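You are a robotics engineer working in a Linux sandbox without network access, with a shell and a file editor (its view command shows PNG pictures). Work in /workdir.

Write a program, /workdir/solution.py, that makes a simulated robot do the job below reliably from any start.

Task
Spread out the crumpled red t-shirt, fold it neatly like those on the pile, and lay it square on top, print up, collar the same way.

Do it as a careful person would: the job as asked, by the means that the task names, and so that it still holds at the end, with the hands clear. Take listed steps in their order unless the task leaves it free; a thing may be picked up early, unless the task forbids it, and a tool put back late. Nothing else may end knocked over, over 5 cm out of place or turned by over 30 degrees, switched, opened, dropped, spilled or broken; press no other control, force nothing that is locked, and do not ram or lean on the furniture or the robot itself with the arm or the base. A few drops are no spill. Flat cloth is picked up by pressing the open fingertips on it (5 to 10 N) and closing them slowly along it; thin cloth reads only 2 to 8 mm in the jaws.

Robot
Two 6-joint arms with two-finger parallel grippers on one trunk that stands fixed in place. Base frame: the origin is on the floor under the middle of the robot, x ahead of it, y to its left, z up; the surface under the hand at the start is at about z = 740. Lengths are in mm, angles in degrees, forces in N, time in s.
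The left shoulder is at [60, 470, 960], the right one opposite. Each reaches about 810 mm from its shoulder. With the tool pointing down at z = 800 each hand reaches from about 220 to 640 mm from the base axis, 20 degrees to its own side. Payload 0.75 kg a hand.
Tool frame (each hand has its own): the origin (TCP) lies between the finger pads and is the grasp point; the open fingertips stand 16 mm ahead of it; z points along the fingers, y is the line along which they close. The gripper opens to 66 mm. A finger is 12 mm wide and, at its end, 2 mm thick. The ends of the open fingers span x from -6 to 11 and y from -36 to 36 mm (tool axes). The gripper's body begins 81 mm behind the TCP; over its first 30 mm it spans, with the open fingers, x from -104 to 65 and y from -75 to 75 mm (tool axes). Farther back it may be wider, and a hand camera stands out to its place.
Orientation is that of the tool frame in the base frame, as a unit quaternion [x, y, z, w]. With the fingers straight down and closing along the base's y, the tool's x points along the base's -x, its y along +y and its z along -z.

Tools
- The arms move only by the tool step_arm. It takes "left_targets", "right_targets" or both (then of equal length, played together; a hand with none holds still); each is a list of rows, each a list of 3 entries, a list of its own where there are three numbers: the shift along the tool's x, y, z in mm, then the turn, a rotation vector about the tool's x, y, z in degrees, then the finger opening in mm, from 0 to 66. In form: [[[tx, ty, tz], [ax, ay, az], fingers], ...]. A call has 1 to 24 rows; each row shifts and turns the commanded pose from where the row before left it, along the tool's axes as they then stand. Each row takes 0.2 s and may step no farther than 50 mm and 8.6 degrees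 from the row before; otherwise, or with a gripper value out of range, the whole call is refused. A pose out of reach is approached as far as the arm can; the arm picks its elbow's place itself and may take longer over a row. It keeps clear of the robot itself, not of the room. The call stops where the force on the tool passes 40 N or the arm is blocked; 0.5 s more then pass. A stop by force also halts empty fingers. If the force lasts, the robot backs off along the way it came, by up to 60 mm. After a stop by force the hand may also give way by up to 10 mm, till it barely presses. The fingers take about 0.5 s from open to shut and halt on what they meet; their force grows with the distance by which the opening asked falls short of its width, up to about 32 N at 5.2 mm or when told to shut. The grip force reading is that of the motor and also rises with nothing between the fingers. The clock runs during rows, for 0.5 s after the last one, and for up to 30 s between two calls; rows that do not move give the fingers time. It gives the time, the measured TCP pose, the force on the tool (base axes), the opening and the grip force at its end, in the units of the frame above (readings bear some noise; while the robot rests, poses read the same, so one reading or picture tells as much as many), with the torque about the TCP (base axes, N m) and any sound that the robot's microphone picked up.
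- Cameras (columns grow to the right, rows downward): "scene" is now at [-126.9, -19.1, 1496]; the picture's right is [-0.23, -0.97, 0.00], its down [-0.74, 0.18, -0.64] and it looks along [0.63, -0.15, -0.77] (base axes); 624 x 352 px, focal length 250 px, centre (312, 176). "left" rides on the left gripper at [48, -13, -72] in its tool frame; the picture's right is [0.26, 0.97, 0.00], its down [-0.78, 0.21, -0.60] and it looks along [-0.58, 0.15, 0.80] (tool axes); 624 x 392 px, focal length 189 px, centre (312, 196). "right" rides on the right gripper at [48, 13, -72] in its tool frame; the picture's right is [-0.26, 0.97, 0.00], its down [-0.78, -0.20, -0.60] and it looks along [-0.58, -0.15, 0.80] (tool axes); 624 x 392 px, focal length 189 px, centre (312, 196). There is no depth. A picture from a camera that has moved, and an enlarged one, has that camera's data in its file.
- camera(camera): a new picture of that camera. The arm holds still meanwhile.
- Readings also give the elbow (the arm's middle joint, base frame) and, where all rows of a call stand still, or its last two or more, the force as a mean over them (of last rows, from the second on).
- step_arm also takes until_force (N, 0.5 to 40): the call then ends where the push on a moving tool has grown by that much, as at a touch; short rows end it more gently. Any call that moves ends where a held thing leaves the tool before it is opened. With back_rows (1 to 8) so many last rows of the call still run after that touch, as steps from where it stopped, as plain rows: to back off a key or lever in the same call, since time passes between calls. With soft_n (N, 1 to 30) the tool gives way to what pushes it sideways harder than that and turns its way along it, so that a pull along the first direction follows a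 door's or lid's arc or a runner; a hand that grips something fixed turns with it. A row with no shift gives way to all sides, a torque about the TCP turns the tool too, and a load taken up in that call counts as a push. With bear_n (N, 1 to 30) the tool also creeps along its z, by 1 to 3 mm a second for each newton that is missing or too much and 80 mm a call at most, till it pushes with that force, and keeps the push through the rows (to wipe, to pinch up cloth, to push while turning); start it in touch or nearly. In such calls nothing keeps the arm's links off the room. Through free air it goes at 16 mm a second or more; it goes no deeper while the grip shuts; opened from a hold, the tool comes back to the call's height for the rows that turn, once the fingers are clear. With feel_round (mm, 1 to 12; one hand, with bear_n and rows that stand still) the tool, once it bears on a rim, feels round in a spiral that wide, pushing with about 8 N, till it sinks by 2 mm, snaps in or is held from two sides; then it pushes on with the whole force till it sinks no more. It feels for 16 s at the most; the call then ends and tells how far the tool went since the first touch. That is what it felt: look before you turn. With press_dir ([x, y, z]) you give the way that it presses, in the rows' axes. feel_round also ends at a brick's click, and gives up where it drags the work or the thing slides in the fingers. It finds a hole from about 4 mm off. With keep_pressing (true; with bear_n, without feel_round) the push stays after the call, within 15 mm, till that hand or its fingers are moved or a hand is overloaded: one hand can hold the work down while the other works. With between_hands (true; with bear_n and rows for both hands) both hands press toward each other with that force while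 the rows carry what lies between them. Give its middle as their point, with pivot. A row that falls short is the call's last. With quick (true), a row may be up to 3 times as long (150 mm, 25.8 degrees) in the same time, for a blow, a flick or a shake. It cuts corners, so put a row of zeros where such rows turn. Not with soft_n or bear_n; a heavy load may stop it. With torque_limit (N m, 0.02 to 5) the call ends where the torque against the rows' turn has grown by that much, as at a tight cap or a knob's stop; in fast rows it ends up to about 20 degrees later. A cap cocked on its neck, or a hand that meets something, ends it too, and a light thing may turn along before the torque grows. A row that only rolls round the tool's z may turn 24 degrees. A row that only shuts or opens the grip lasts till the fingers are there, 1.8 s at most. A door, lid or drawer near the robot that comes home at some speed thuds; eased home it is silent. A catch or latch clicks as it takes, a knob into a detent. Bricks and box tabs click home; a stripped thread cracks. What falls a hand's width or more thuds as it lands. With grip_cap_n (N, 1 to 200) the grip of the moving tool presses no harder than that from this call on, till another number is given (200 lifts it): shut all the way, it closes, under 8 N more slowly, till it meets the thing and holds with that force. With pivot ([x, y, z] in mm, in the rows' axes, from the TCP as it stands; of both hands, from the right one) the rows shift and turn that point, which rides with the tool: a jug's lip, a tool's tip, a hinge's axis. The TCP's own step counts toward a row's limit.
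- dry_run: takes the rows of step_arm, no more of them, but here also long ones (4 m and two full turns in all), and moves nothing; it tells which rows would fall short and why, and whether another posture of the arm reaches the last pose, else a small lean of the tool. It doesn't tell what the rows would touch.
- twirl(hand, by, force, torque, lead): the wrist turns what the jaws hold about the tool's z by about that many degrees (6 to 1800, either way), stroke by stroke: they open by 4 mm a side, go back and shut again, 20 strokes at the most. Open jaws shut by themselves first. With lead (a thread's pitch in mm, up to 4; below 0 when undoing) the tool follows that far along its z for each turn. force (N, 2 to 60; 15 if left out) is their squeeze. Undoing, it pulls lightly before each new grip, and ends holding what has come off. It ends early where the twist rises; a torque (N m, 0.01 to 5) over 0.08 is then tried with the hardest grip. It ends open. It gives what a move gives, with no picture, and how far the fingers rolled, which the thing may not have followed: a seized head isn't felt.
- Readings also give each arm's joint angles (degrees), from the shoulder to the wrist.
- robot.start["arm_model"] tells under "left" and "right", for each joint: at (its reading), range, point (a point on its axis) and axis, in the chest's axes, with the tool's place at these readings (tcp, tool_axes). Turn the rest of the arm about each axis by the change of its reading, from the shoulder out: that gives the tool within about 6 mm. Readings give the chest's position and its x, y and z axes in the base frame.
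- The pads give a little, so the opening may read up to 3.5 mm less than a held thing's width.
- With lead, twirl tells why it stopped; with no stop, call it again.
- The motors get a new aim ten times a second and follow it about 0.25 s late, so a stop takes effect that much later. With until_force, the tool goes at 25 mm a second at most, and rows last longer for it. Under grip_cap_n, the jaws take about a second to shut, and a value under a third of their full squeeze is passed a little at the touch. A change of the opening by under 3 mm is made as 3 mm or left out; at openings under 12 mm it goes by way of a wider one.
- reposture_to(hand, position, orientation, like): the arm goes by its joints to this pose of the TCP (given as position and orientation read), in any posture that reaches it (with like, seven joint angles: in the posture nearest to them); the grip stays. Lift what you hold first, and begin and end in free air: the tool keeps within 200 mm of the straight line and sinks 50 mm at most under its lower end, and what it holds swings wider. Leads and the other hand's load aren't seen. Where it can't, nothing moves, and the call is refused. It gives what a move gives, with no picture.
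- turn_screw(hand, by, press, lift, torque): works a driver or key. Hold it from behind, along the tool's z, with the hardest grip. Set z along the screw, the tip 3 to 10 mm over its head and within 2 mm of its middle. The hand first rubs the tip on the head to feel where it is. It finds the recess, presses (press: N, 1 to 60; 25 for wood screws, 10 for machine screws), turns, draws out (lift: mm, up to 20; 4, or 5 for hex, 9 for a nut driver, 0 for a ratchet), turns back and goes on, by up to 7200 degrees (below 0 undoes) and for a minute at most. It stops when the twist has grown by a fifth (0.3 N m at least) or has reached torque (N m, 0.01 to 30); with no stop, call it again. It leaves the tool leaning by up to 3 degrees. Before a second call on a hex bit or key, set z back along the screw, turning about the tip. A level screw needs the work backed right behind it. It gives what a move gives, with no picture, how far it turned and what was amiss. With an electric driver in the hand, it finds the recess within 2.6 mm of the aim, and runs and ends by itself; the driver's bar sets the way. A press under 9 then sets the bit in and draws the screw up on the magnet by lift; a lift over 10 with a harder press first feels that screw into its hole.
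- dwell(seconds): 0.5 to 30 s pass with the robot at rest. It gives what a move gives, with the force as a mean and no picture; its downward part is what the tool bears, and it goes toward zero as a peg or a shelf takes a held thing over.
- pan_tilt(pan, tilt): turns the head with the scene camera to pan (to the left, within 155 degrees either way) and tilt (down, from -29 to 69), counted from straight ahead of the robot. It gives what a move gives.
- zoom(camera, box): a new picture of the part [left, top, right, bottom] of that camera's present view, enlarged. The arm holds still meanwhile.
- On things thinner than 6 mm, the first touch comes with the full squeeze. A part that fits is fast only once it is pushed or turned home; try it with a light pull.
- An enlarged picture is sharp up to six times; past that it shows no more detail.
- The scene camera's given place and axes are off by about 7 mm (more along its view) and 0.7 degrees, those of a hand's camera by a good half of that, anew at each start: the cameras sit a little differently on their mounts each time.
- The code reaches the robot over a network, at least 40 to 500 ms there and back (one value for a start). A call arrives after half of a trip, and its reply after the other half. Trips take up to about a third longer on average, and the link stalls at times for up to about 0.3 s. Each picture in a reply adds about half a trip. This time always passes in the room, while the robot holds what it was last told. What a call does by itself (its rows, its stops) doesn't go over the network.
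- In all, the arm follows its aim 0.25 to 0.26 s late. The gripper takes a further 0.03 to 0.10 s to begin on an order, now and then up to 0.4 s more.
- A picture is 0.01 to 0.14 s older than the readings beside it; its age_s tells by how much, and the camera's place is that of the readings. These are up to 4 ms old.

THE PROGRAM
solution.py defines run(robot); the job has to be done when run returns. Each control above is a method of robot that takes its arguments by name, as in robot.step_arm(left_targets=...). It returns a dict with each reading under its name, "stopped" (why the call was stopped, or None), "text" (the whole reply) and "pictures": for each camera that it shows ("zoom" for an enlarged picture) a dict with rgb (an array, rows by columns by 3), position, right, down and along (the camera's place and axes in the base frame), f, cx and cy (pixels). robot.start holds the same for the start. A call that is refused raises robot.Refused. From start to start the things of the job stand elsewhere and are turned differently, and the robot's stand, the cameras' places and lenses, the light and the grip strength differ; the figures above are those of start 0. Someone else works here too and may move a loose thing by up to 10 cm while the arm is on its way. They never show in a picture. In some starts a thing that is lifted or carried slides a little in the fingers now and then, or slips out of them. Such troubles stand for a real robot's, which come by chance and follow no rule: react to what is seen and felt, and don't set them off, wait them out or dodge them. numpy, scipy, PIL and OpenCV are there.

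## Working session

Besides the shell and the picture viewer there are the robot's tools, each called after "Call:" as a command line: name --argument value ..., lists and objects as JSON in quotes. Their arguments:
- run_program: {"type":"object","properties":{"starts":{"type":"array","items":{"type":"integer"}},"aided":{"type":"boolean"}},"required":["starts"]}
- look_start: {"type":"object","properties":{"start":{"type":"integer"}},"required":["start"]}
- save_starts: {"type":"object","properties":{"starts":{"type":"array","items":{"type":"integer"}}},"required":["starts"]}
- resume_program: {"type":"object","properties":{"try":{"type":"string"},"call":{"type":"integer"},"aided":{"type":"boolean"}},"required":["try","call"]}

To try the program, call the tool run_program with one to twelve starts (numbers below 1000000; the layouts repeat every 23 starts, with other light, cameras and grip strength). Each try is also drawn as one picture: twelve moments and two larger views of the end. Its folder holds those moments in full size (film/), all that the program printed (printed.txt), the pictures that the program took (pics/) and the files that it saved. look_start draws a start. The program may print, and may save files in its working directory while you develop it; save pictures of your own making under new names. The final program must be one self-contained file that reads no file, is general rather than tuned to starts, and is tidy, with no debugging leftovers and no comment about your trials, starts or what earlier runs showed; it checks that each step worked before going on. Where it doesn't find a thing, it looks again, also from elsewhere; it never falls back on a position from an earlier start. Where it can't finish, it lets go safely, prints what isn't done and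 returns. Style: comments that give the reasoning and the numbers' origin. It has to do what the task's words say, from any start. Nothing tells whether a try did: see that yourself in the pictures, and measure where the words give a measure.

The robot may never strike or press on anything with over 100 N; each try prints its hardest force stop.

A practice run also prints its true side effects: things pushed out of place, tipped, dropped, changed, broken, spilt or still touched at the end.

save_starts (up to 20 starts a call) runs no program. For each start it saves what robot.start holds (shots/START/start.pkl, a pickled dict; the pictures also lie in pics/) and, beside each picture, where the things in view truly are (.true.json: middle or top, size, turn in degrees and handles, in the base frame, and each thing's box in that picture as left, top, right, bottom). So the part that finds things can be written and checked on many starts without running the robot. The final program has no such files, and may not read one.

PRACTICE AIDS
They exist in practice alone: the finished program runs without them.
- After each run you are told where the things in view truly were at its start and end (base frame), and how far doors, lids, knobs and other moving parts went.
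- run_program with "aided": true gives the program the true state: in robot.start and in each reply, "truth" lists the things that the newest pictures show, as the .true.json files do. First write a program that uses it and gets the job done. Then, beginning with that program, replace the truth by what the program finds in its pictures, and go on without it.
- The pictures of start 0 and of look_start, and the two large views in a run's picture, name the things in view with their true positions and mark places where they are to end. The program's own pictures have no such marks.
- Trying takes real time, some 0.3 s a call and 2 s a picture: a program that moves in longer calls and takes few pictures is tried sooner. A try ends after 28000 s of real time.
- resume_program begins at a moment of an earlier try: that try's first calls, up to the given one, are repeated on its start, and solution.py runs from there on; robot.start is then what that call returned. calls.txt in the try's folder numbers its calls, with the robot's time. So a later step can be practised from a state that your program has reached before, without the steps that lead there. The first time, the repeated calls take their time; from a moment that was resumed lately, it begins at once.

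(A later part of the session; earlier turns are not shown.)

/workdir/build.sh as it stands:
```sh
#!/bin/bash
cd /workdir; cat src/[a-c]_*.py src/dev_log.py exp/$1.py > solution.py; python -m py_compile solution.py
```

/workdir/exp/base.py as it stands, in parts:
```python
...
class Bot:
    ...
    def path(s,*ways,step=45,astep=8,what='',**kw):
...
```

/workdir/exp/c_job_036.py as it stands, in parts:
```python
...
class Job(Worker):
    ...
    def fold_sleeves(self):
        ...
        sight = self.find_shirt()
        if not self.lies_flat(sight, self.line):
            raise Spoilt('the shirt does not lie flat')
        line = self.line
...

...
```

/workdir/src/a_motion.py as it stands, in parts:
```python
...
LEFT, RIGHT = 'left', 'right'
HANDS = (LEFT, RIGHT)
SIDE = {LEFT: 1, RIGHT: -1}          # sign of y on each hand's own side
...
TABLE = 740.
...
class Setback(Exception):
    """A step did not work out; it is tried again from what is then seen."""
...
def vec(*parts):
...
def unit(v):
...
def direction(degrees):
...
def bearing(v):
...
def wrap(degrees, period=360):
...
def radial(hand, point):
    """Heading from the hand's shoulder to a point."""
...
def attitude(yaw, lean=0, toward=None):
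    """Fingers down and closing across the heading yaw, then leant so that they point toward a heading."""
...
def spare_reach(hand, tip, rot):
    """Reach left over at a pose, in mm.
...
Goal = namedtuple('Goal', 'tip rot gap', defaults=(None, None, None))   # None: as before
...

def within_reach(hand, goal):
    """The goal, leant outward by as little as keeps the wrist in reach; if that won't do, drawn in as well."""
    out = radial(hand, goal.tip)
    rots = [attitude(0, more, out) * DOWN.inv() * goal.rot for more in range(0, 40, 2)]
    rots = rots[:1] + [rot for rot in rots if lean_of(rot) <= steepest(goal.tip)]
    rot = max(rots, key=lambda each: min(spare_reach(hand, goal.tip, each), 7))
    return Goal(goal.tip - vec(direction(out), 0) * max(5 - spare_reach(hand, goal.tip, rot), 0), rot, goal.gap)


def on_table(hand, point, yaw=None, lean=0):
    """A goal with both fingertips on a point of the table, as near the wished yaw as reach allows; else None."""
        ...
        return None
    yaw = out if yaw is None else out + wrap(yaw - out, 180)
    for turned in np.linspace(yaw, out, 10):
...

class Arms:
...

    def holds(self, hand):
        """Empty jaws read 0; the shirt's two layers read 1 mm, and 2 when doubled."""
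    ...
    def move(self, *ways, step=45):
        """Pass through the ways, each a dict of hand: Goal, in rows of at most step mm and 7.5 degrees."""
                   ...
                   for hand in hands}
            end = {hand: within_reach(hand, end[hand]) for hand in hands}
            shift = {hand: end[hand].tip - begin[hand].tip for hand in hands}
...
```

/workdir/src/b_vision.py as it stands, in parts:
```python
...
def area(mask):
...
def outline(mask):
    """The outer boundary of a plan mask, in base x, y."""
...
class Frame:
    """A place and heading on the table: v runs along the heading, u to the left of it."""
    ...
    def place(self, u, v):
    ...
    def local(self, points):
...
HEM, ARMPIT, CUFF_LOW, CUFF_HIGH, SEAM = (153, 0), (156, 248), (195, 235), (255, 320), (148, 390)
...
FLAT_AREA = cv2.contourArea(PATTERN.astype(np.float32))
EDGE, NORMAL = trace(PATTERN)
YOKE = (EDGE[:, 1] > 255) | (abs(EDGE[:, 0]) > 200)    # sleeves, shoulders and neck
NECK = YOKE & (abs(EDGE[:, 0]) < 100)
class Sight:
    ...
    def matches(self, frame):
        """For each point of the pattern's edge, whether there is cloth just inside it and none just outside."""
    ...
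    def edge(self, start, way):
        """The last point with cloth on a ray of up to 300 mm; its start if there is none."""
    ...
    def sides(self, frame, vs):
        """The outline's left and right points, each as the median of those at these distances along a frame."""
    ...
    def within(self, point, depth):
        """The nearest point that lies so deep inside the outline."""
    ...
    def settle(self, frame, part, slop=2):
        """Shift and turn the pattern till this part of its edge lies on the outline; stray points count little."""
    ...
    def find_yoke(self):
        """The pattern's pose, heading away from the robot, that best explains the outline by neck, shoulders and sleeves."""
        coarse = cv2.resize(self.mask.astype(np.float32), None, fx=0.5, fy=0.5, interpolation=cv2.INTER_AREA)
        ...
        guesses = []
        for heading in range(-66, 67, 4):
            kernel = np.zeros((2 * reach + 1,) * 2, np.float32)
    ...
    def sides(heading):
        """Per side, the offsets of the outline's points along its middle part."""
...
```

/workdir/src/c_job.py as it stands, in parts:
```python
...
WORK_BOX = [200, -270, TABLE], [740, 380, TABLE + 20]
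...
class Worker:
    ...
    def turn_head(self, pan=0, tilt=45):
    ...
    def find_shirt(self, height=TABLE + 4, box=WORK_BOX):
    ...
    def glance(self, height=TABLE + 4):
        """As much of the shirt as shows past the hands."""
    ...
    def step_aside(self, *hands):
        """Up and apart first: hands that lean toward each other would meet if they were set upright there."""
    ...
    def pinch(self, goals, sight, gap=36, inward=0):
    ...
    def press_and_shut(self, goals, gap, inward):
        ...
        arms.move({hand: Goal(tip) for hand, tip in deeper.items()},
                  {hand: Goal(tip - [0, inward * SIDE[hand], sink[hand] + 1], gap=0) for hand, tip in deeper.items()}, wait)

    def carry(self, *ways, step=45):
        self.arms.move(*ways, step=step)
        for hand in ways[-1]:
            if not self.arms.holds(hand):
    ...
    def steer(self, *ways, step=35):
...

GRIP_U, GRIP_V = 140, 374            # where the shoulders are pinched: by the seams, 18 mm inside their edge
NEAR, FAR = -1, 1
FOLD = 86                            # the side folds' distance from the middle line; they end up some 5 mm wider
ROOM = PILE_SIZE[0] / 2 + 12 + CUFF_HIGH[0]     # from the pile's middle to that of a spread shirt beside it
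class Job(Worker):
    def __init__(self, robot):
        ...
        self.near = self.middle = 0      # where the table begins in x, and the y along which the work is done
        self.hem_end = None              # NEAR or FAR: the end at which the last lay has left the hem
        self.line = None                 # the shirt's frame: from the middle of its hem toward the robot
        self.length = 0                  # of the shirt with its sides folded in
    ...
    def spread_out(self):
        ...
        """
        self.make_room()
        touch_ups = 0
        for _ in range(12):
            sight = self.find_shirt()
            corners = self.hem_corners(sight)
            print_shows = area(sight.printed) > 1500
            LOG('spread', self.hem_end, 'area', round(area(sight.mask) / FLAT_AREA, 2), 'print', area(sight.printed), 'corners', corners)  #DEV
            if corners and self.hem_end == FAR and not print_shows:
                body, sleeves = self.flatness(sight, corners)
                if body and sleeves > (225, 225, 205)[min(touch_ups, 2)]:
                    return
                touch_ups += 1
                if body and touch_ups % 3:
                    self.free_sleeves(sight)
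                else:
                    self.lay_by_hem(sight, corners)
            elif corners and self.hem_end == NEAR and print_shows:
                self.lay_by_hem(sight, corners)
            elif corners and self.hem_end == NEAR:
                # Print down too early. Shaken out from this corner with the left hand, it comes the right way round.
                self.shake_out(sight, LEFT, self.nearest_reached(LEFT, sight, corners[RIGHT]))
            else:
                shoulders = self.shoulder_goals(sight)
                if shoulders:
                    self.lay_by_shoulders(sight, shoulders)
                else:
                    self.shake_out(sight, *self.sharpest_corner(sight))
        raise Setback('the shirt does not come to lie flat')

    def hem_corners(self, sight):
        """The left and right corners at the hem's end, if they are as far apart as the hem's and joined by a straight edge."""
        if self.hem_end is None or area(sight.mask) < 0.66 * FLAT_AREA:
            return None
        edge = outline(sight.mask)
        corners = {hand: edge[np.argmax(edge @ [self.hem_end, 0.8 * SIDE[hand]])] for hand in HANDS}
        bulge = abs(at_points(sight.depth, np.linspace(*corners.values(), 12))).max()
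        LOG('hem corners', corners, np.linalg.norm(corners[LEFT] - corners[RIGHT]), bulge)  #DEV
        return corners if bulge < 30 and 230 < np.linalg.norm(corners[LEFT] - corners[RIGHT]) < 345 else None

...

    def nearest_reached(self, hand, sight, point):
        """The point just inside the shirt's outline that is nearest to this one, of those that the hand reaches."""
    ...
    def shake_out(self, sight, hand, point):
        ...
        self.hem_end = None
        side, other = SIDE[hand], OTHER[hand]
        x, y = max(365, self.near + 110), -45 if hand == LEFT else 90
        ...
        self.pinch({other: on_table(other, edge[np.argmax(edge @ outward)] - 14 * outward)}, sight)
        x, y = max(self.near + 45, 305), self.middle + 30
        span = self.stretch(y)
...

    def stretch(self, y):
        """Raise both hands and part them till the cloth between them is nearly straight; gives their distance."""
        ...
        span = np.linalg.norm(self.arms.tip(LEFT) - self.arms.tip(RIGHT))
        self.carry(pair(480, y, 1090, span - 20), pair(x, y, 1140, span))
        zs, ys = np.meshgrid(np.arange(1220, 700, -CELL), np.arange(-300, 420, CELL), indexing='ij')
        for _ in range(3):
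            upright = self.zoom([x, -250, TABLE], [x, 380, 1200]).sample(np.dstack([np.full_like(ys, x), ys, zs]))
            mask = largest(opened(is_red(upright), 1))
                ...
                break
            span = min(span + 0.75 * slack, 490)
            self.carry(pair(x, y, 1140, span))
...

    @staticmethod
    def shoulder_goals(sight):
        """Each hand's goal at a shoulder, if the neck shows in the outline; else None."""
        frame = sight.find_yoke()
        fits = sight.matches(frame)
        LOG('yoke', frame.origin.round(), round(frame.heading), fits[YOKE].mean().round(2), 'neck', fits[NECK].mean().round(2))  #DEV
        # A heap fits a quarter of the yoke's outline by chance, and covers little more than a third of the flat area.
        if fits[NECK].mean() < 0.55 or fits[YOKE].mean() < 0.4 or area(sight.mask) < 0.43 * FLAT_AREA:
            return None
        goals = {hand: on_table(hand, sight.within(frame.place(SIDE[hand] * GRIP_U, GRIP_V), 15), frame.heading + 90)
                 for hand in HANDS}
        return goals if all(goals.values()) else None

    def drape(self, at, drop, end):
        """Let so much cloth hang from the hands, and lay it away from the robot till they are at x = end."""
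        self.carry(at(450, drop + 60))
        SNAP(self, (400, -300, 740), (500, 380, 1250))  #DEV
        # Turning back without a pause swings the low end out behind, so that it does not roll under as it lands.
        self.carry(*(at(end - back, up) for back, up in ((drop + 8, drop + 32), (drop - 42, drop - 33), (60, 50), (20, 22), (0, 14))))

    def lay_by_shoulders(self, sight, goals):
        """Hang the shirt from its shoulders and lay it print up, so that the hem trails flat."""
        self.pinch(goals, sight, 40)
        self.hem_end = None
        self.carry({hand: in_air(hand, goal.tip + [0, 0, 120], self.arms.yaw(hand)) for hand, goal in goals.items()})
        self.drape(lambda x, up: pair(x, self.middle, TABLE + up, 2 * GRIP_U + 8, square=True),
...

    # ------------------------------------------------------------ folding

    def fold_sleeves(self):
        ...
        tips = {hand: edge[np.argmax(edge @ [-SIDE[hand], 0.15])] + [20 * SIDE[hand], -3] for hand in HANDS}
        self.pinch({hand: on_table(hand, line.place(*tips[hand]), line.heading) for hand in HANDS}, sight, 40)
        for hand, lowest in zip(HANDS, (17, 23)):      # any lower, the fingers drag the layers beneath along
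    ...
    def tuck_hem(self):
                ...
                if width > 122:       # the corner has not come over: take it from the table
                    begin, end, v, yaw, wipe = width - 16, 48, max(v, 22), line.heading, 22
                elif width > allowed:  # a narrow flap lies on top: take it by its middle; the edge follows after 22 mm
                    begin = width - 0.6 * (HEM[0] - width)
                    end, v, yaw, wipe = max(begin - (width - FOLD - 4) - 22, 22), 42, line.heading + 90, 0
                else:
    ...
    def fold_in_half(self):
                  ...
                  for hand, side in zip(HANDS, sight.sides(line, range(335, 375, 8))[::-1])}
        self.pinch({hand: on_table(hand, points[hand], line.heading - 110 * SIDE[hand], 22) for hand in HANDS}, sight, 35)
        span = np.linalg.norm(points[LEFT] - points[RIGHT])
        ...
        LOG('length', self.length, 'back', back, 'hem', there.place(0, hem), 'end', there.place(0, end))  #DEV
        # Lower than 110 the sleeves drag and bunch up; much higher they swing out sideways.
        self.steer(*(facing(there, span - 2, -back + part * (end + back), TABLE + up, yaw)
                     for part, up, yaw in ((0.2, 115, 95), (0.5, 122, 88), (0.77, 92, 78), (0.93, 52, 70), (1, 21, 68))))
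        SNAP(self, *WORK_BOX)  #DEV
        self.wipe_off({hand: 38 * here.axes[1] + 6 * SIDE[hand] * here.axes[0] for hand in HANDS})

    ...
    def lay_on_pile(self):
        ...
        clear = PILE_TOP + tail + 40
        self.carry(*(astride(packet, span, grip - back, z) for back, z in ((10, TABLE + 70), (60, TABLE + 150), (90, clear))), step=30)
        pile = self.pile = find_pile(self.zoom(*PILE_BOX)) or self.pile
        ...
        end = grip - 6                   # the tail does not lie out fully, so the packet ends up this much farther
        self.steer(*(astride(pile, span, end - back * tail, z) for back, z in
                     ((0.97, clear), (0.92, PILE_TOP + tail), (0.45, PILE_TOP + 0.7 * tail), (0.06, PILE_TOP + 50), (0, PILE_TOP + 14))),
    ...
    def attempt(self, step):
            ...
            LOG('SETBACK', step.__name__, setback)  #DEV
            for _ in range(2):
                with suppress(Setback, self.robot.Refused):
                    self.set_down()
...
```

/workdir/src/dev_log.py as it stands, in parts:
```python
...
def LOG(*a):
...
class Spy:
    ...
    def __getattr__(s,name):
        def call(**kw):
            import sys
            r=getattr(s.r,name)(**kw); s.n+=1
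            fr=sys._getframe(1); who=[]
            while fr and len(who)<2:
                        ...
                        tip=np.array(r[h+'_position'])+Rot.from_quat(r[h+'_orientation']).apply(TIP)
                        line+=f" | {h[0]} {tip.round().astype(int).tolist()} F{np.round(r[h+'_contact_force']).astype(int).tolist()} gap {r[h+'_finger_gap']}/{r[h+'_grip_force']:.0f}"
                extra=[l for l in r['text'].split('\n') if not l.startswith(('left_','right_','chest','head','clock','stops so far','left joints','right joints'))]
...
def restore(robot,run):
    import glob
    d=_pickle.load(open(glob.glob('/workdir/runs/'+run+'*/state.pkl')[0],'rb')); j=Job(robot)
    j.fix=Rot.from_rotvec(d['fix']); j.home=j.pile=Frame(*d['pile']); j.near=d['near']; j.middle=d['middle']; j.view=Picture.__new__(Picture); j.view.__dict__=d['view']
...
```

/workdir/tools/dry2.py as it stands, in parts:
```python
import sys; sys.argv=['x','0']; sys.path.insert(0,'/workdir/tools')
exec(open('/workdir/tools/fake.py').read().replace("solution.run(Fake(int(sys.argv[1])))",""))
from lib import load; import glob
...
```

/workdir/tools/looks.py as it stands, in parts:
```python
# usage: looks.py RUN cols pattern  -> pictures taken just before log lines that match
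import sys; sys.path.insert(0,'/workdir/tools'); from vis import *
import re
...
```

```bash
cd /workdir && cp src/c_job.py exp/c_job_037.py && python - <<'EOF'
p='src/c_job.py'; s=open(p).read()
def between(a,b,new):
    global s
    i=s.index(a); j=s.index(b,i); s=s[:i]+new+s[j:]
def rep(a,b):
    global s
    assert s.count(a)==1,(a,s.count(a)); s=s.replace(a,b)

rep("""gap=0) for hand, tip in deeper.items()}, wait)
""","""gap=0) for hand, tip in deeper.items()}, wait)
        for _ in range(2):       # the jaws begin late at times, and creep through a thick bunch
            if not all(arms.has_shut(hand) for hand in goals):
                arms.move(wait)
""")
rep("GRIP_U, GRIP_V = 140, 374 ","GRIP_U, GRIP_V = 146, 372 ")
rep("""        self.hem_end = None              # NEAR or FAR: the end at which the last lay has left the hem
""","")
rep("NEAR, FAR = -1, 1\n","")
between("        self.make_room()\n        touch_ups","    def nearest_reached(",'''        self.make_room()
        lays = 0
        for _ in range(8):
            sight = self.find_shirt()
            frame = sight.find_yoke()
            fits, cover = sight.matches(frame), area(sight.mask) / FLAT_AREA
            LOG('spread', frame.origin.round(), round(frame.heading), 'yoke', fits[YOKE].mean().round(2), 'neck', fits[NECK].mean().round(2), 'area', round(cover, 2), 'print', area(sight.printed))  #DEV
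            laid_out = cover > 0.7 and abs(wrap(frame.heading - 180)) < 20
            # A heap fits a quarter of the yoke's outline by chance, and covers little more than a third of the flat area.
            yoke_shows = fits[NECK].mean() > 0.5 and (laid_out or (fits[YOKE].mean() > 0.38 and cover > 0.43))
            if laid_out and area(sight.printed) > 2000:
                # Print up. Taken by its right sleeve with the left hand, it comes out the other way round.
                self.shake_out(sight, LEFT, self.nearest_reached(LEFT, sight, frame.place(*CUFF_HIGH)))
                lays = 0
            elif laid_out and self.lies_flat(sight, frame, lenient=lays >= 2):
                return
            elif yoke_shows and lays < 3 and all(self.shoulder_goals(sight, frame).values()):
                self.lay_by_shoulders(sight, frame)
                lays += 1
            else:
                self.shake_out(sight, *self.sharpest_corner(sight))
                lays = 0
        raise Setback('the shirt does not come to lie flat')

    def lies_flat(self, sight, frame, lenient=True):
        """Whether the shirt lies in its place and shows its whole length, width and sleeves; notes its middle line."""
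        frame = sight.settle(frame, abs(EDGE[:, 0]) < 170, slop=6)
        neck = sight.settle(frame, NECK, slop=4).place(0, 418)
        low = sight.sides(frame, (40, 70, 100))
        line = self.line = Frame(sight.edge(low.mean(0), unit(low.mean(0) - neck)), bearing(neck - low.mean(0)))
        u, v = line.local(outline(sight.mask)).T
        LOG('line', line.origin.round(), round(line.heading, 1), 'u', u.min().round(), u.max().round(), 'v', v.max().round(), 'wide', np.linalg.norm(low[0] - low[1]).round())  #DEV
        if abs(line.place(0, 200)[1] - self.middle) > 45 or abs(wrap(line.heading - 180)) > 14:
            return False
        shown = area(sight.mask) / FLAT_AREA, v.max(), np.linalg.norm(low[0] - low[1]), min(u.max(), -u.min())
        return np.all(np.greater(shown, (0.86, 400, 280, 195) if lenient else (0.92, 412, 295, 220)))

''')
rep("""        self.hem_end = None
        side, other""","""        side, other""")
between("        x, y = max(self.near + 45, 305)","    def stretch(",'''        y = self.middle + 30
        span = self.stretch(y)
        # The shirt now hangs 300 deep. Laid away from the robot, its neck trails and comes to lie print down.
        self.carry(*(pair(x, y, TABLE + up, span) for x, up in ((325, 365), (355, 335), (580, 85), (620, 25))))
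        self.let_go(*HANDS)

''')
rep("""        x = 600
""","""        x = 520
""")
rep("self.carry(pair(480, y, 1090, span - 20), pair(x, y, 1140, span))","self.carry(pair(450, y, 1090, span - 20), pair(x, y, 1140, span))")
rep("        for _ in range(3):\n            upright","        for _ in range(2):\n            upright")
rep("span = min(span + 0.75 * slack, 490)","span = min(span + 0.9 * slack, 490)")
between("    @staticmethod\n    def shoulder_goals(","    # ------------------------------------------------------------ folding",'''    @staticmethod
    def shoulder_goals(sight, frame):
        """Each hand's goal at a shoulder, closing along the shirt."""
        return {hand: on_table(hand, sight.within(frame.place(-SIDE[hand] * GRIP_U, GRIP_V), 15), frame.heading + 90 * SIDE[hand])
                for hand in HANDS}

    def lay_by_shoulders(self, sight, frame):
        """Hang the shirt from its shoulders and lay it toward the robot, so that the hem trails flat."""
        goals = self.shoulder_goals(sight, frame)
        self.pinch(goals, sight, 40)
        end = max(self.near + 50, 296)       # the collar stands 55 beyond the pinches and has to land on the table

        def at(ahead, up, lean=0):
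            hands = pair(end + ahead, self.middle, TABLE + up, 2 * GRIP_U + 8, square=True)
            return {hand: goal._replace(rot=attitude(-90 * SIDE[hand], lean, 180)) if lean else goal for hand, goal in hands.items()}

        self.carry({hand: Goal(goal.tip + [20, 0, 120]) for hand, goal in goals.items()}, at(150, GRIP_V + 52))
        SNAP(self, (400, -250, 740), (500, 380, 1200))  #DEV
        # Turning back without a pause swings the hem out behind, so that it does not roll under as it lands.
        # At the end the fingers point at the robot, which holds the collar up till it is let go.
        self.carry(at(GRIP_V, GRIP_V + 24), at(GRIP_V - 50, GRIP_V - 41), at(150, 135, 5), at(60, 50, 25), at(20, 24, 32), at(0, 15, 32))
        SNAP(self, *WORK_BOX)  #DEV
        self.let_go(*HANDS)

''')
rep("""        corners = self.hem_corners(sight)
        if not corners or self.flatness(sight, corners) < (True, 200):
""","""        if not self.lies_flat(sight, self.line):
""")
rep("on_table(hand, line.place(*tips[hand]), line.heading) for","on_table(hand, line.place(*tips[hand]), line.heading + 180) for")
rep("width - 16, 48, max(v, 22), line.heading, 22","width - 16, 48, max(v, 22), line.heading + 180, 22")
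rep("22), 42, line.heading + 90, 0","22), 42, line.heading + 90 * SIDE[hand], 0")
rep("on_table(hand, points[hand], line.heading - 110 * SIDE[hand], 22)","on_table(hand, points[hand], line.heading + 70 * SIDE[hand], 22)")
between("        # Lower than 110 the sleeves drag","        SNAP(self, *WORK_BOX)  #DEV\n        self.wipe_off({hand: 38",'''        # Lower than 110 the sleeves drag and bunch up; much higher they swing out sideways. The way down is an
        # arc about the fold, since a top half that still slid forward would take the bottom half along.
        for short, up, yaw in ((0.75 * (end + back), 118, 95), (170, 126, 86), (66, 122, 78), (34, 85, 72), (13, 50, 68), (0, 21, 68)):
            self.steer(facing(there, span - 2, end - short, TABLE + up, yaw))
            if short < 100: LOG('rolled', short, there.local(self.glance(TABLE + 14).edge(there.place(0, end - 140), -there.axes[1]))[1] - end)  #DEV
''')
rep("        SNAP(self, *WORK_BOX)  #DEV\n        self.wipe_off({hand: 38","        self.wipe_off({hand: 38")
rep("self.carry(*(astride(packet, span, grip - back, z)","self.carry(*(astride(packet, span - 6, grip - back, z)")
rep("""        self.steer(*(astride(pile, span, end - back * tail, z) for""","""        self.steer(*(astride(pile, span - 8 * back, end - back * tail, z) for""")
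open(p,'w').write(s)

p='src/b_vision.py'; s=open(p).read()
rep("heading away from the robot, that best","heading toward the robot, that best")
rep("range(-66, 67, 4)","range(114, 247, 4)")
open(p,'w').write(s)

p='src/a_motion.py'; s=open(p).read()
rep("yaw = out if yaw is None else out + wrap(yaw - out, 180)","yaw = out if yaw is None else out + wrap(yaw - out)")
rep('''def within_reach(hand, goal):
    """The goal, leant outward by as little as keeps the wrist in reach; if that won't do, drawn in as well."""
    out = radial(hand, goal.tip)''','''def within_reach(hand, goal, bias):
    """The goal, leant outward by as little as keeps the wrist in reach; if that won't do, drawn in as well."""
    out, read = radial(hand, goal.tip), goal.tip - bias''')
rep("""min(spare_reach(hand, goal.tip, each), 7))
    return Goal(goal.tip - vec(direction(out), 0) * max(5 - spare_reach(hand, goal.tip, rot), 0), rot, goal.gap)""",
"""min(spare_reach(hand, read, each), 7))
    return Goal(goal.tip - vec(direction(out), 0) * max(5 - spare_reach(hand, read, rot), 0), rot, goal.gap)""")
rep("within_reach(hand, end[hand]) for","within_reach(hand, end[hand], self.bias[hand]) for")
rep('''    def holds(self, hand):''','''    def has_shut(self, hand):
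        return self.reading[hand + '_grip_force'] > 4

    def holds(self, hand):''')
open(p,'w').write(s)

p='src/dev_log.py'; s=open(p).read()
rep("            r=getattr(s.r,name)(**kw); s.n+=1\n","            if s.clock>s.limit: raise SystemError('dev time limit')\n            r=getattr(s.r,name)(**kw); s.n+=1; s.clock=r.get('clock') or s.clock\n")
rep("s.n=0;","s.n=0; s.clock=robot.start['clock']; s.limit=s.clock+230;")
open(p,'w').write(s)
EOF
grep -n "on_table(" src/c_job.py | cut -c1-170; cat > exp/full.py <<'EOF'
def run(robot):
    robot=Spy(robot); j=Job(robot); j.restarts=2
    try: j.do()
    except SystemError as e: print(e)
EOF
./build.sh full; cat tools/fake.py
```

```text
312:            if on_table(hand, each):
326:                if free[index] and on_table(hand, point):
332:        self.pinch({hand: on_table(hand, point)}, sight)
343:        self.pinch({other: on_table(other, edge[np.argmax(edge @ outward)] - 14 * outward)}, sight)
374:        return {hand: on_table(hand, sight.within(frame.place(-SIDE[hand] * GRIP_U, GRIP_V), 15), frame.heading + 90 * SIDE[hand])
406:        self.pinch({hand: on_table(hand, line.place(*tips[hand]), line.heading + 180) for hand in HANDS}, sight, 40)
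449:                v = next((each for each in v + np.arange(0, 60, 6) if on_table(hand, line.place(sign * begin, each))), v)
451:                goals[hand], wipes[hand] = on_table(hand, paths[hand][0], yaw), -sign * wipe * line.axes[0]
466:        self.pinch({hand: on_table(hand, points[hand], line.heading + 70 * SIDE[hand], 22) for hand in HANDS}, sight, 35)
import sys,pickle,json,numpy as np,os
sys.path.insert(0,'/workdir')
from scipy.spatial.transform import Rotation as Rot
import solution
class Refused(Exception): pass
class Fake:
    Refused=Refused
    def __init__(s,i):
        s.start=pickle.load(open(f'/workdir/shots/{i}/start.pkl','rb')); s.r=dict(s.start); s.k=0
    def step_arm(s,**kw):
        s.r=dict(s.r)
        for h in ('left','right'):
            for t,a,g in kw.get(h+'_targets',[]):
                assert np.linalg.norm(t)<=50 and np.linalg.norm(a)<=8.6,(t,a)
                R=Rot.from_quat(s.r[h+'_orientation']); s.r[h+'_position']=(np.array(s.r[h+'_position'])+R.apply(t)).tolist(); R=R*Rot.from_rotvec(a,degrees=True); s.r[h+'_orientation']=R.as_quat().tolist(); s.r[h+'_finger_gap']=max(g,2.3)
                sp=solution.spare_reach(h,np.array(s.r[h+'_position'])+R.apply(solution.TIP),R)
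                if sp<3: print('reach',h,np.round(s.r[h+'_position']),round(sp))
        s.r['clock']=round(s.r['clock']+.7+.2*max(len(v) for k,v in kw.items() if 'targets' in k),1)
        return s.r
    def pan_tilt(s,**k): return s.r
    def camera(s,**k): return {'pictures':s.start['pictures']}
    def zoom(s,**k): return {'pictures':{'zoom':s.start['pictures']['scene']}}
os.makedirs('/tmp/fake',exist_ok=True); os.chdir('/tmp/fake'); open('log.txt','w')
solution.run(Fake(int(sys.argv[1])))
```

```bash
cd /workdir && cat > /tmp/t.py <<'EOF'
import sys; sys.argv=['x','0']; sys.path.insert(0,'/workdir/tools')
exec(open('/workdir/tools/fake.py').read().replace("solution.run(Fake(int(sys.argv[1])))",""))
S=solution; from lib import load; import glob
def P(a): return load(glob.glob('/workdir/runs/'+a.replace(':','*/pics/')+'*.png')[0])
class F(Fake):
    def zoom(s,**k): return {'pictures':{'zoom':s.pic}}
    def step_arm(s,**k):
        r=Fake.step_arm(s,**k)
        for h in S.HANDS: r[h+'_contact_force']=[0,0,8 if r[h+'_position'][2]<765 else 0]; r[h+'_grip_force']=30*(r[h+'_finger_gap']<3)
        return r
f=F(0); f.pic=P('031:059'); j=S.Job(S.Spy(f)); j.near=278; j.middle=10; j.turn_head(); j.step_aside()
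g=j.find_shirt(); fr=g.find_yoke(); print(fr.origin,fr.heading,j.lies_flat(g,fr,False),j.lies_flat(g,fr))
j.lay_by_shoulders(g,fr); j.fold_sleeves(); f.pic=P('031:079'); j.tuck_hem(); f.pic=P('031:090'); j.fold_in_half()
print(open('log.txt').read())
EOF
python /tmp/t.py | grep -v "zoom\|press_and\|step_aside\|!!" | cut -c1-150 | head -60
```

```text
[655.22258283  22.0698766 ] 179.4405280484072 True True
1 t=0.0 real=0 pan_tilt turn_head
2 t= real=0 camera turn_head
line [651.  47.] -177.1 u -245.0 244.0 v 422.0 wide 315.0
line [651.  47.] -177.1 u -245.0 244.0 v 422.0 wide 315.0
5 t=6.4 real=0 step_arm pinch<lay_by_shoulders | l [284, 172, 785] F[0, 0, 0] gap 40.0/0 | r [282, -120, 785] F[0, 0, 0] gap 40.0/0
9 t=11.7 real=0 step_arm carry<lay_by_shoulders | l [478, 160, 1164] F[0, 0, 0] gap 2.3/30 | r [478, -140, 1164] F[0, 0, 0] gap 2.3/30
11 t=17.2 real=0 step_arm carry<lay_by_shoulders | l [348, 160, 764] F[0, 0, 0] gap 2.3/30 | r [348, -140, 764] F[0, 0, 0] gap 2.3/30
12 t=18.1 real=0 step_arm carry<lay_by_shoulders | l [328, 160, 755] F[0, 0, 0] gap 2.3/30 | r [328, -140, 755] F[0, 0, 0] gap 2.3/30
14 t=19.0 real=0 step_arm let_go<lay_by_shoulders | l [328, 160, 755] F[0, 0, 0] gap 30.0/0 | r [328, -140, 755] F[0, 0, 0] gap 30.0/0
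line [651.  47.] -177.1 u -245.0 244.0 v 422.0 wide 315.0
17 t=25.6 real=0 step_arm pinch<fold_sleeves | l [338, 256, 785] F[0, 0, 0] gap 40.0/0 | r [332, -194, 785] F[0, 0, 0] gap 40.0/0
21 t=31.1 real=0 step_arm carry<turn_over | l [329, 2, 777] F[0, 0, 0] gap 2.3/30
fold at -186.5 227.0 more 60.0
23 t=32.4 real=0 step_arm carry<fold_sleeves | l [328, -58, 757] F[0, 0, 0] gap 2.3/30
24 t=34.1 real=0 step_arm wipe_off<fold_sleeves | l [330, -100, 797] F[0, 0, 0] gap 24.0/0
26 t=40.9 real=0 step_arm carry<turn_over | r [297, 56, 783] F[0, 0, 0] gap 2.3/30
fold at -186.5 227.0 more 60.0
28 t=42.2 real=0 step_arm carry<fold_sleeves | r [290, 116, 763] F[0, 0, 0] gap 2.3/30
29 t=43.9 real=0 step_arm wipe_off<fold_sleeves | r [288, 157, 803] F[0, 0, 0] gap 24.0/0
   widths [(20, -98, 108), (75, -99, 101), (130, -94, 93), (185, -91, 88), (240, -88, 87), (295, -90, 88), (350, -91, 92), (405, -47, 76)]
strip [639.  50.] -176.6 length 409.0 top 92.0 all 110.0
hem left 101.42973126618415 60.68405798405246
hem right 109.84029934682705 10.955050706837318
32 t=51.5 real=0 step_arm pinch<tuck_hem | l [592, 118, 785] F[0, 0, 0] gap 30.0/0 | r [601, -36, 785] F[0, 0, 0] gap 30.0/0
36 t=55.8 real=0 step_arm carry<turn_over | l [594, 85, 754] F[0, 0, 0] gap 2.3/30 | r [599, 6, 754] F[0, 0, 0] gap 2.3/30
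37 t=57.5 real=0 step_arm wipe_off<tuck_hem | l [594, 85, 794] F[0, 0, 0] gap 24.0/0 | r [599, 6, 794] F[0, 0, 0] gap 24.0/0
   widths [(20, -98, 107), (75, -99, 100), (130, -94, 93), (185, -91, 88), (240, -88, 87), (295, -89, 89), (350, -90, 93), (405, -47, 76)]
strip [639.  49.] -176.9 length 408.0 top 93.0 all 109.0
hem left 102.07926914151356 61.0739647005721
hem right 108.99913227218467 10.537755338989777
40 t=64.9 real=0 step_arm pinch<tuck_hem | r [601, -35, 785] F[0, 0, 0] gap 30.0/0
44 t=69.2 real=0 step_arm carry<turn_over | r [599, 6, 754] F[0, 0, 0] gap 2.3/30
45 t=70.9 real=0 step_arm wipe_off<tuck_hem | r [599, 6, 794] F[0, 0, 0] gap 24.0/0
   widths [(20, -89, 76), (75, -90, 85), (130, -89, 90), (185, -88, 91), (240, -87, 90), (295, -90, 91), (350, -91, 92), (405, 0, 76)]
strip [651.  44.] -178.9 length 408.0 top 92.0 all 93.0
demand the sides are not folded in neatly True
48 t=78.9 real=0 step_arm pinch<fold_in_half | l [273, 112, 785] F[0, 0, 0] gap 35.0/0 | r [263, -39, 785] F[0, 0, 0] gap 35.0/0
52 t=82.8 real=0 step_arm carry<fold_in_half | l [221, 104, 862] F[0, 0, 0] gap 2.3/30 | r [224, -33, 862] F[0, 0, 0] gap 2.3/30
length 398.49862583959543 back 45.80280662321377 hem [652.83026531  42.24700637] end [693.32468195  42.99769265]
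54 t=84.3 real=0 step_arm carry<steer | l [339, 111, 858] F[0, 0, 0] gap 2.3/30 | r [342, -38, 858] F[0, 0, 0] gap 2.3/30
55 t=86.2 real=0 step_arm carry<steer | l [522, 115, 866] F[0, 0, 0] gap 2.3/30 | r [525, -35, 866] F[0, 0, 0] gap 2.3/30
56 t=87.7 real=0 step_arm carry<steer | l [626, 116, 862] F[0, 0, 0] gap 2.3/30 | r [629, -33, 862] F[0, 0, 0] gap 2.3/30
rolled 66 -439.00000000000006
58 t=89.0 real=0 step_arm carry<steer | l [658, 117, 825] F[0, 0, 0] gap 2.3/30 | r [661, -32, 825] F[0, 0, 0] gap 2.3/30
rolled 34 -439.00000000000006
60 t=90.1 real=0 step_arm carry<steer | l [679, 117, 790] F[0, 0, 0] gap 2.3/30 | r [662, -32, 790] F[0, 0, 0] gap 2.3/30
rolled 13 -439.00000000000006
62 t=91.2 real=0 step_arm carry<steer | l [688, 118, 761] F[0, 0, 0] gap 2.3/30 | r [639, -32, 761] F[0, 0, 0] gap 2.3/30
rolled 0 -439.00000000000006
64 t=93.1 real=0 step_arm wipe_off<fold_in_half | l [726, 127, 801] F[0, 0, 0] gap 24.0/0 | r [680, -38, 801] F[0, 0, 0] gap 24.0/0
```

Call:
run_program --starts '[4,14]' --aided true

```text
start 4: the program ran to its end; ended at 232 s after 142 calls; force stops 0; side effects: tee pile was pushed out of place; picture: runs/038_start4/film.png
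truly, at the start (base frame, mm): small red t-shirt middle [407.0, 172.0, 753.0], its own corners (two of the hem, then the upper outer ends) [[501.0, 277.0, 757.0], [335.0, 197.0, 741.0], [582.0, 128.0, 744.0], [418.0, 124.0, 756.0]], the middle of its top edge [422.0, 135.0, 750.0], 35% lying open; folded green t-shirt middle [420.0, -281.0, 792.0], turned -90.0 degrees; folded cream t-shirt middle [428.0, -275.0, 771.0], turned -89.0 degrees; folded green t-shirt middle [420.0, -283.0, 750.0], turned -91.0 degrees
truly, at the end (base frame, mm): small red t-shirt middle [486.0, 23.0, 748.0], its own corners (two of the hem, then the upper outer ends) [[583.0, 266.0, 748.0], [491.0, 73.0, 750.0], [601.0, -200.0, 752.0], [300.0, 129.0, 741.0]], the middle of its top edge [401.0, -106.0, 742.0], 64% lying open; folded cream t-shirt middle [433.0, -342.0, 771.0], turned -82.0 degrees; folded green t-shirt middle [429.0, -354.0, 792.0], turned -82.0 degrees; folded green t-shirt middle [429.0, -348.0, 750.0], turned -84.0 degrees
tuck_hem: a move ended early: out of reach
tuck_hem: a move ended early: out of reach
fold_in_half: a move ended early: out of reach
fold_in_half: a move ended early: out of reach
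fold_in_half: a move ended early: out of reach
fold_in_half: a hand does not reach the place to pinch
dev time limit

start 14: the program ran to its end; ended at 234 s after 133 calls; force stops 0; side effects: tee pile was pushed out of place; picture: runs/038_start14/film.png
truly, at the start (base frame, mm): small red t-shirt middle [451.0, 114.0, 753.0], its own corners (two of the hem, then the upper outer ends) [[477.0, 252.0, 757.0], [376.0, 98.0, 741.0], [623.0, 167.0, 744.0], [485.0, 79.0, 756.0]], the middle of its top edge [482.0, 90.0, 750.0], 34% lying open; folded green t-shirt middle [470.0, -331.0, 792.0], turned -90.0 degrees; folded cream t-shirt middle [478.0, -325.0, 771.0], turned -89.0 degrees; folded green t-shirt middle [470.0, -333.0, 750.0], turned -91.0 degrees
truly, at the end (base frame, mm): small red t-shirt middle [506.0, 15.0, 756.0], its own corners (two of the hem, then the upper outer ends) [[568.0, 2.0, 754.0], [502.0, -63.0, 751.0], [488.0, -76.0, 757.0], [500.0, -15.0, 765.0]], the middle of its top edge [629.0, -21.0, 743.0], 29% lying open; folded green t-shirt middle [457.0, -254.0, 792.0], turned -77.0 degrees; folded cream t-shirt middle [462.0, -244.0, 771.0], turned -75.0 degrees; folded green t-shirt middle [459.0, -253.0, 750.0], turned -79.0 degrees
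fold_in_half: a move ended early: stopped in row 1 (left hand): the held thing left the tool; the commanded pose is now the measured one
dev time limit
```

```bash
cd /workdir; grep -v "truth\|^[0-9]* t=\|^span" runs/038_start14/log.txt | cut -c1-170 | head -60; python tools/looks.py 038_start14 4 '^spread|^strip|^packet|^length'
```

```text
calibrated 4 [0.12 0.4  0.1 ] {'left': array([-12.,   2.,   0.]), 'right': array([13., -3.,  0.])}
pile at [ 456. -328.] 1
pile [ 455.51075371 -328.47109905] 1.0 near 276.0
pile at [ 456. -328.] 1
pile at [ 455. -349.] 1
spread [777.  91.] 177 yoke 0.23 neck 0.7 area 0.36 print 0.0
spread [714. 199.] -121 yoke 0.51 neck 0.85 area 0.68 print 0.0
spread [ 565. -182.] 112 yoke 0.28 neck 0.8 area 0.85 print 0.0
spread [ 749. -137.] 153 yoke 0.43 neck 0.65 area 0.67 print 0.0
spread [701.  -2.] 178 yoke 0.41 neck 0.65 area 0.96 print 0.0
line [699.   9.] 169.7 u -222.0 239.0 v 432.0 wide 311.0
line [698.  11.] 171.3 u -228.0 232.0 v 431.0 wide 311.0
fold at -109.57752055450433 191.99443971128653 more 55.155041109008664
fold at 3.8444952010362126e-14 3.8444952010362126e-14 more -10.0
   widths [(20, -129, 63), (75, -118, 112), (130, -103, 97), (185, -89, 71), (240, -84, 74), (295, -84, 82), (350, -81, 85), (405, -76, 73)]
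strip [678. -20.] 166.5 length 425.0 top 88.0 all 132.0
hem left 132.20424060376442 -3.098113443182473
hem right 119.64326777613702 43.214223172836704
   widths [(20, -77, 61), (75, -89, 93), (130, -95, 92), (185, -92, 82), (240, -87, 76), (295, -85, 81), (350, -84, 85), (405, -79, 81)]
strip [686. -21.] 166.8 length 433.0 top 89.0 all 96.0
hem left 88.89806472396158 72.11977664404408
hem right 93.98955837435345 72.46229299207457
   widths [(20, -77, 68), (75, -90, 93), (130, -96, 92), (185, -91, 82), (240, -87, 77), (295, -84, 82), (350, -83, 85), (405, -78, 81)]
strip [685. -21.] 166.7 length 432.0 top 89.0 all 96.0
demand the sides are not folded in neatly True
    !! stopped in row 1 (left hand): the held thing left the tool; the commanded pose is now the measured one ['stopped in row 1 (left hand): the held thing left the tool
SETBACK fold_in_half a move ended early: stopped in row 1 (left hand): the held thing left the tool; the commanded pose is now the measured one
   widths [(20, -77, 66), (75, -90, 94), (130, -96, 92), (185, -91, 80), (240, -87, 77), (295, -86, 82), (350, -87, 86), (405, -78, 84)]
strip [685. -21.] 166.7 length 434.0 top 89.0 all 96.0
demand the sides are not folded in neatly True
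length 413.5 back 79.94694585341972 hem [566.26135267  -4.44839201] end [591.07806412 -10.31190912]
rolled 66 -220.99999999999994
rolled 34 -214.99999999999997
rolled 13 -204.99999999999994
rolled 0 -196.0
packet [512.  11.] -25.3 [197. 224.] out 8.743611279261131 print 3468.0
demand the packet is not neat True
pile at [ 456. -349.] 1
```

View /workdir/view/a.png

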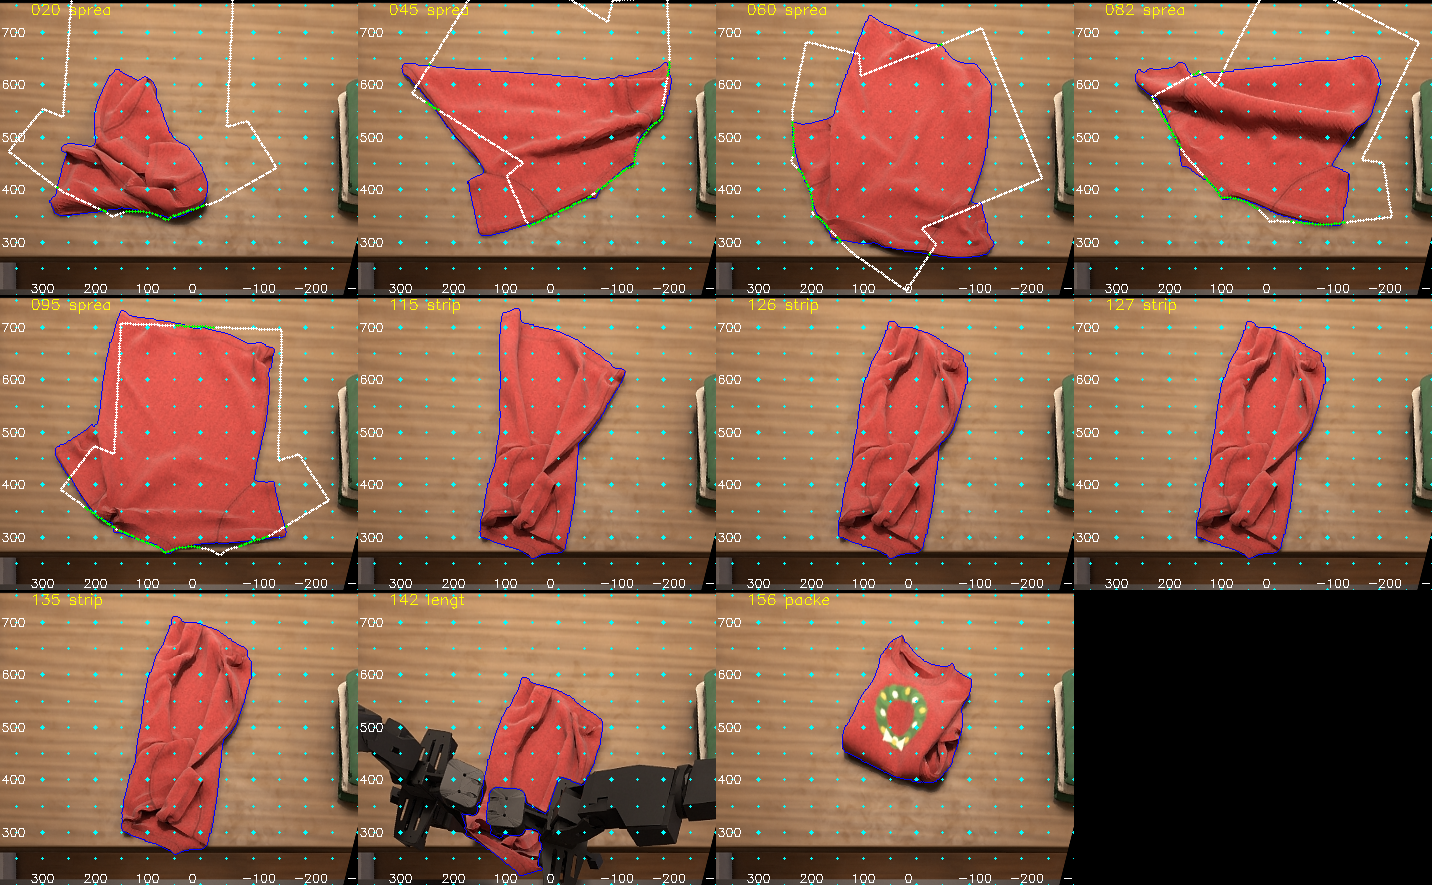

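```bash
cd /workdir && grep -v "truth\|^[0-9]* t=\|^span" runs/038_start4/log.txt | cut -c1-210 | head -50; python tools/looks.py 038_start4 4 '^spread|^strip|^packet|^length'
```

```text
calibrated 4 [0.1  0.32 0.08] {'left': array([ 4., -4.,  0.]), 'right': array([-3.,  4.,  0.])}
pile at [ 421. -287.] 2
pile [ 421.13575392 -286.71015852] 2.2453643083572388 near 236.0
pile at [ 421. -287.] 2
pile at [ 429. -358.] 8
spread [686. -10.] 148 yoke 0.21 neck 0.7 area 0.35 print 0.0
spread [763. 165.] -134 yoke 0.49 neck 0.8 area 0.65 print 0.0
spread [666.  18.] 171 yoke 0.62 neck 0.95 area 0.94 print 0.0
line [663.  36.] 173.6 u -177.0 255.0 v 428.0 wide 314.0
spread [653.  24.] -172 yoke 0.53 neck 0.72 area 0.99 print 0.0
line [651.  34.] -171.8 u -205.0 248.0 v 439.0 wide 319.0
line [651.  34.] -171.9 u -204.0 248.0 v 439.0 wide 320.0
fold at -96.70641833452831 226.50000000000014 more 29.412836669056617
fold at -82.4999999999999 90.5000000000001 more 2.0
   widths [(20, -101, 101), (75, -121, 140), (130, -75, 94), (185, -77, 78), (240, -72, 77), (295, -81, 84), (350, -95, 83), (405, -49, 79)]
strip [627.  32.] -170.3 length 420.0 top 98.0 all 152.0
hem left 137.43846667634887 56.19922600686171
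hem right 151.60130602240866 50.90679761806096
SETBACK tuck_hem a move ended early: out of reach
   widths [(20, -104, 91), (75, -100, 103), (130, -77, 83), (185, -77, 78), (240, -71, 78), (295, -76, 85), (350, -89, 87), (405, -56, 86)]
strip [631.  26.] -172.2 length 421.0 top 92.0 all 118.0
hem left 104.03583615877392 20.635632953603448
hem right 117.52306353300555 39.06533635241068
SETBACK tuck_hem a move ended early: out of reach
   widths [(20, -100, 94), (75, -97, 106), (130, -75, 86), (185, -75, 79), (240, -70, 79), (295, -76, 85), (350, -90, 87), (405, -57, 85)]
strip [630.  30.] -171.4 length 422.0 top 93.0 all 121.0
hem left 100.49210064870785 19.31811548837922
hem right 120.80758729282573 40.635904233459236
   widths [(20, -78, 85), (75, -83, 79), (130, -72, 82), (185, -76, 84), (240, -72, 83), (295, -75, 87), (350, -91, 86), (405, -58, 86)]
strip [636.  26.] -172.2 length 426.0 top 93.0 all 93.0
hem left 87.29677631592898 36.05144619628783
hem right 88.00810658942598 23.877784892481706
   widths [(20, -79, 85), (75, -83, 80), (130, -73, 82), (185, -76, 84), (240, -72, 83), (295, -75, 87), (350, -91, 85), (405, -59, 86)]
strip [636.  27.] -172.0 length 426.0 top 93.0 all 93.0
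demand the sides are not folded in neatly True
    !! None ["left hand out of reach, approached as far as the arm can: row 2 (row 2: the arm would meet the robot's body; short by 14.0 mm and 0.0 degrees)"]
SETBACK fold_in_half a move ended early: out of reach
    !! stopped in row 1 (right hand): the held thing left the tool; the commanded pose is now the measured one ['stopped in row 1 (right hand): the held thing left the tool; the commanded pose is now the measur
   widths [(20, -82, 86), (75, -83, 80), (130, -73, 82), (185, -77, 84), (240, -71, 84), (295, -77, 86), (350, -93, 88), (405, -59, 86)]
strip [635.  27.] -171.8 length 427.0 top 96.0 all 96.0
demand the sides are not folded in neatly True
    !! None ["left hand out of reach, approached as far as the arm can: row 2 (row 2: the arm would meet the robot's body; short by 17.0 mm and 0.0 degrees)"]
SETBACK fold_in_half a move ended early: out of reach
    !! stopped in row 2 (right hand): the held thing left the tool; the commanded pose is now the measured one ['stopped in row 2 (right hand): the held thing left the tool; the commanded pose is now the measur
   widths [(20, -89, 90), (75, -86, 82), (130, -72, 82), (185, -74, 85), (240, -70, 82), (295, -76, 87), (350, -93, 87), (405, -62, 85)]
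strip [632.  30.] -170.5 length 428.0 top 96.0 all 97.0
demand the sides are not folded in neatly True
    !! None ["left hand out of reach, approached as far as the arm can: row 2 (row 2: the arm would meet the robot's body; short by 10.0 mm and 0.0 degrees)"]
SETBACK fold_in_half a move ended early: out of reach
   widths [(20, -88, 88), (75, -86, 81), (130, -73, 82), (185, -74, 83), (240, -71, 82), (295, -76, 87), (350, -93, 87), (405, -64, 86)]
```

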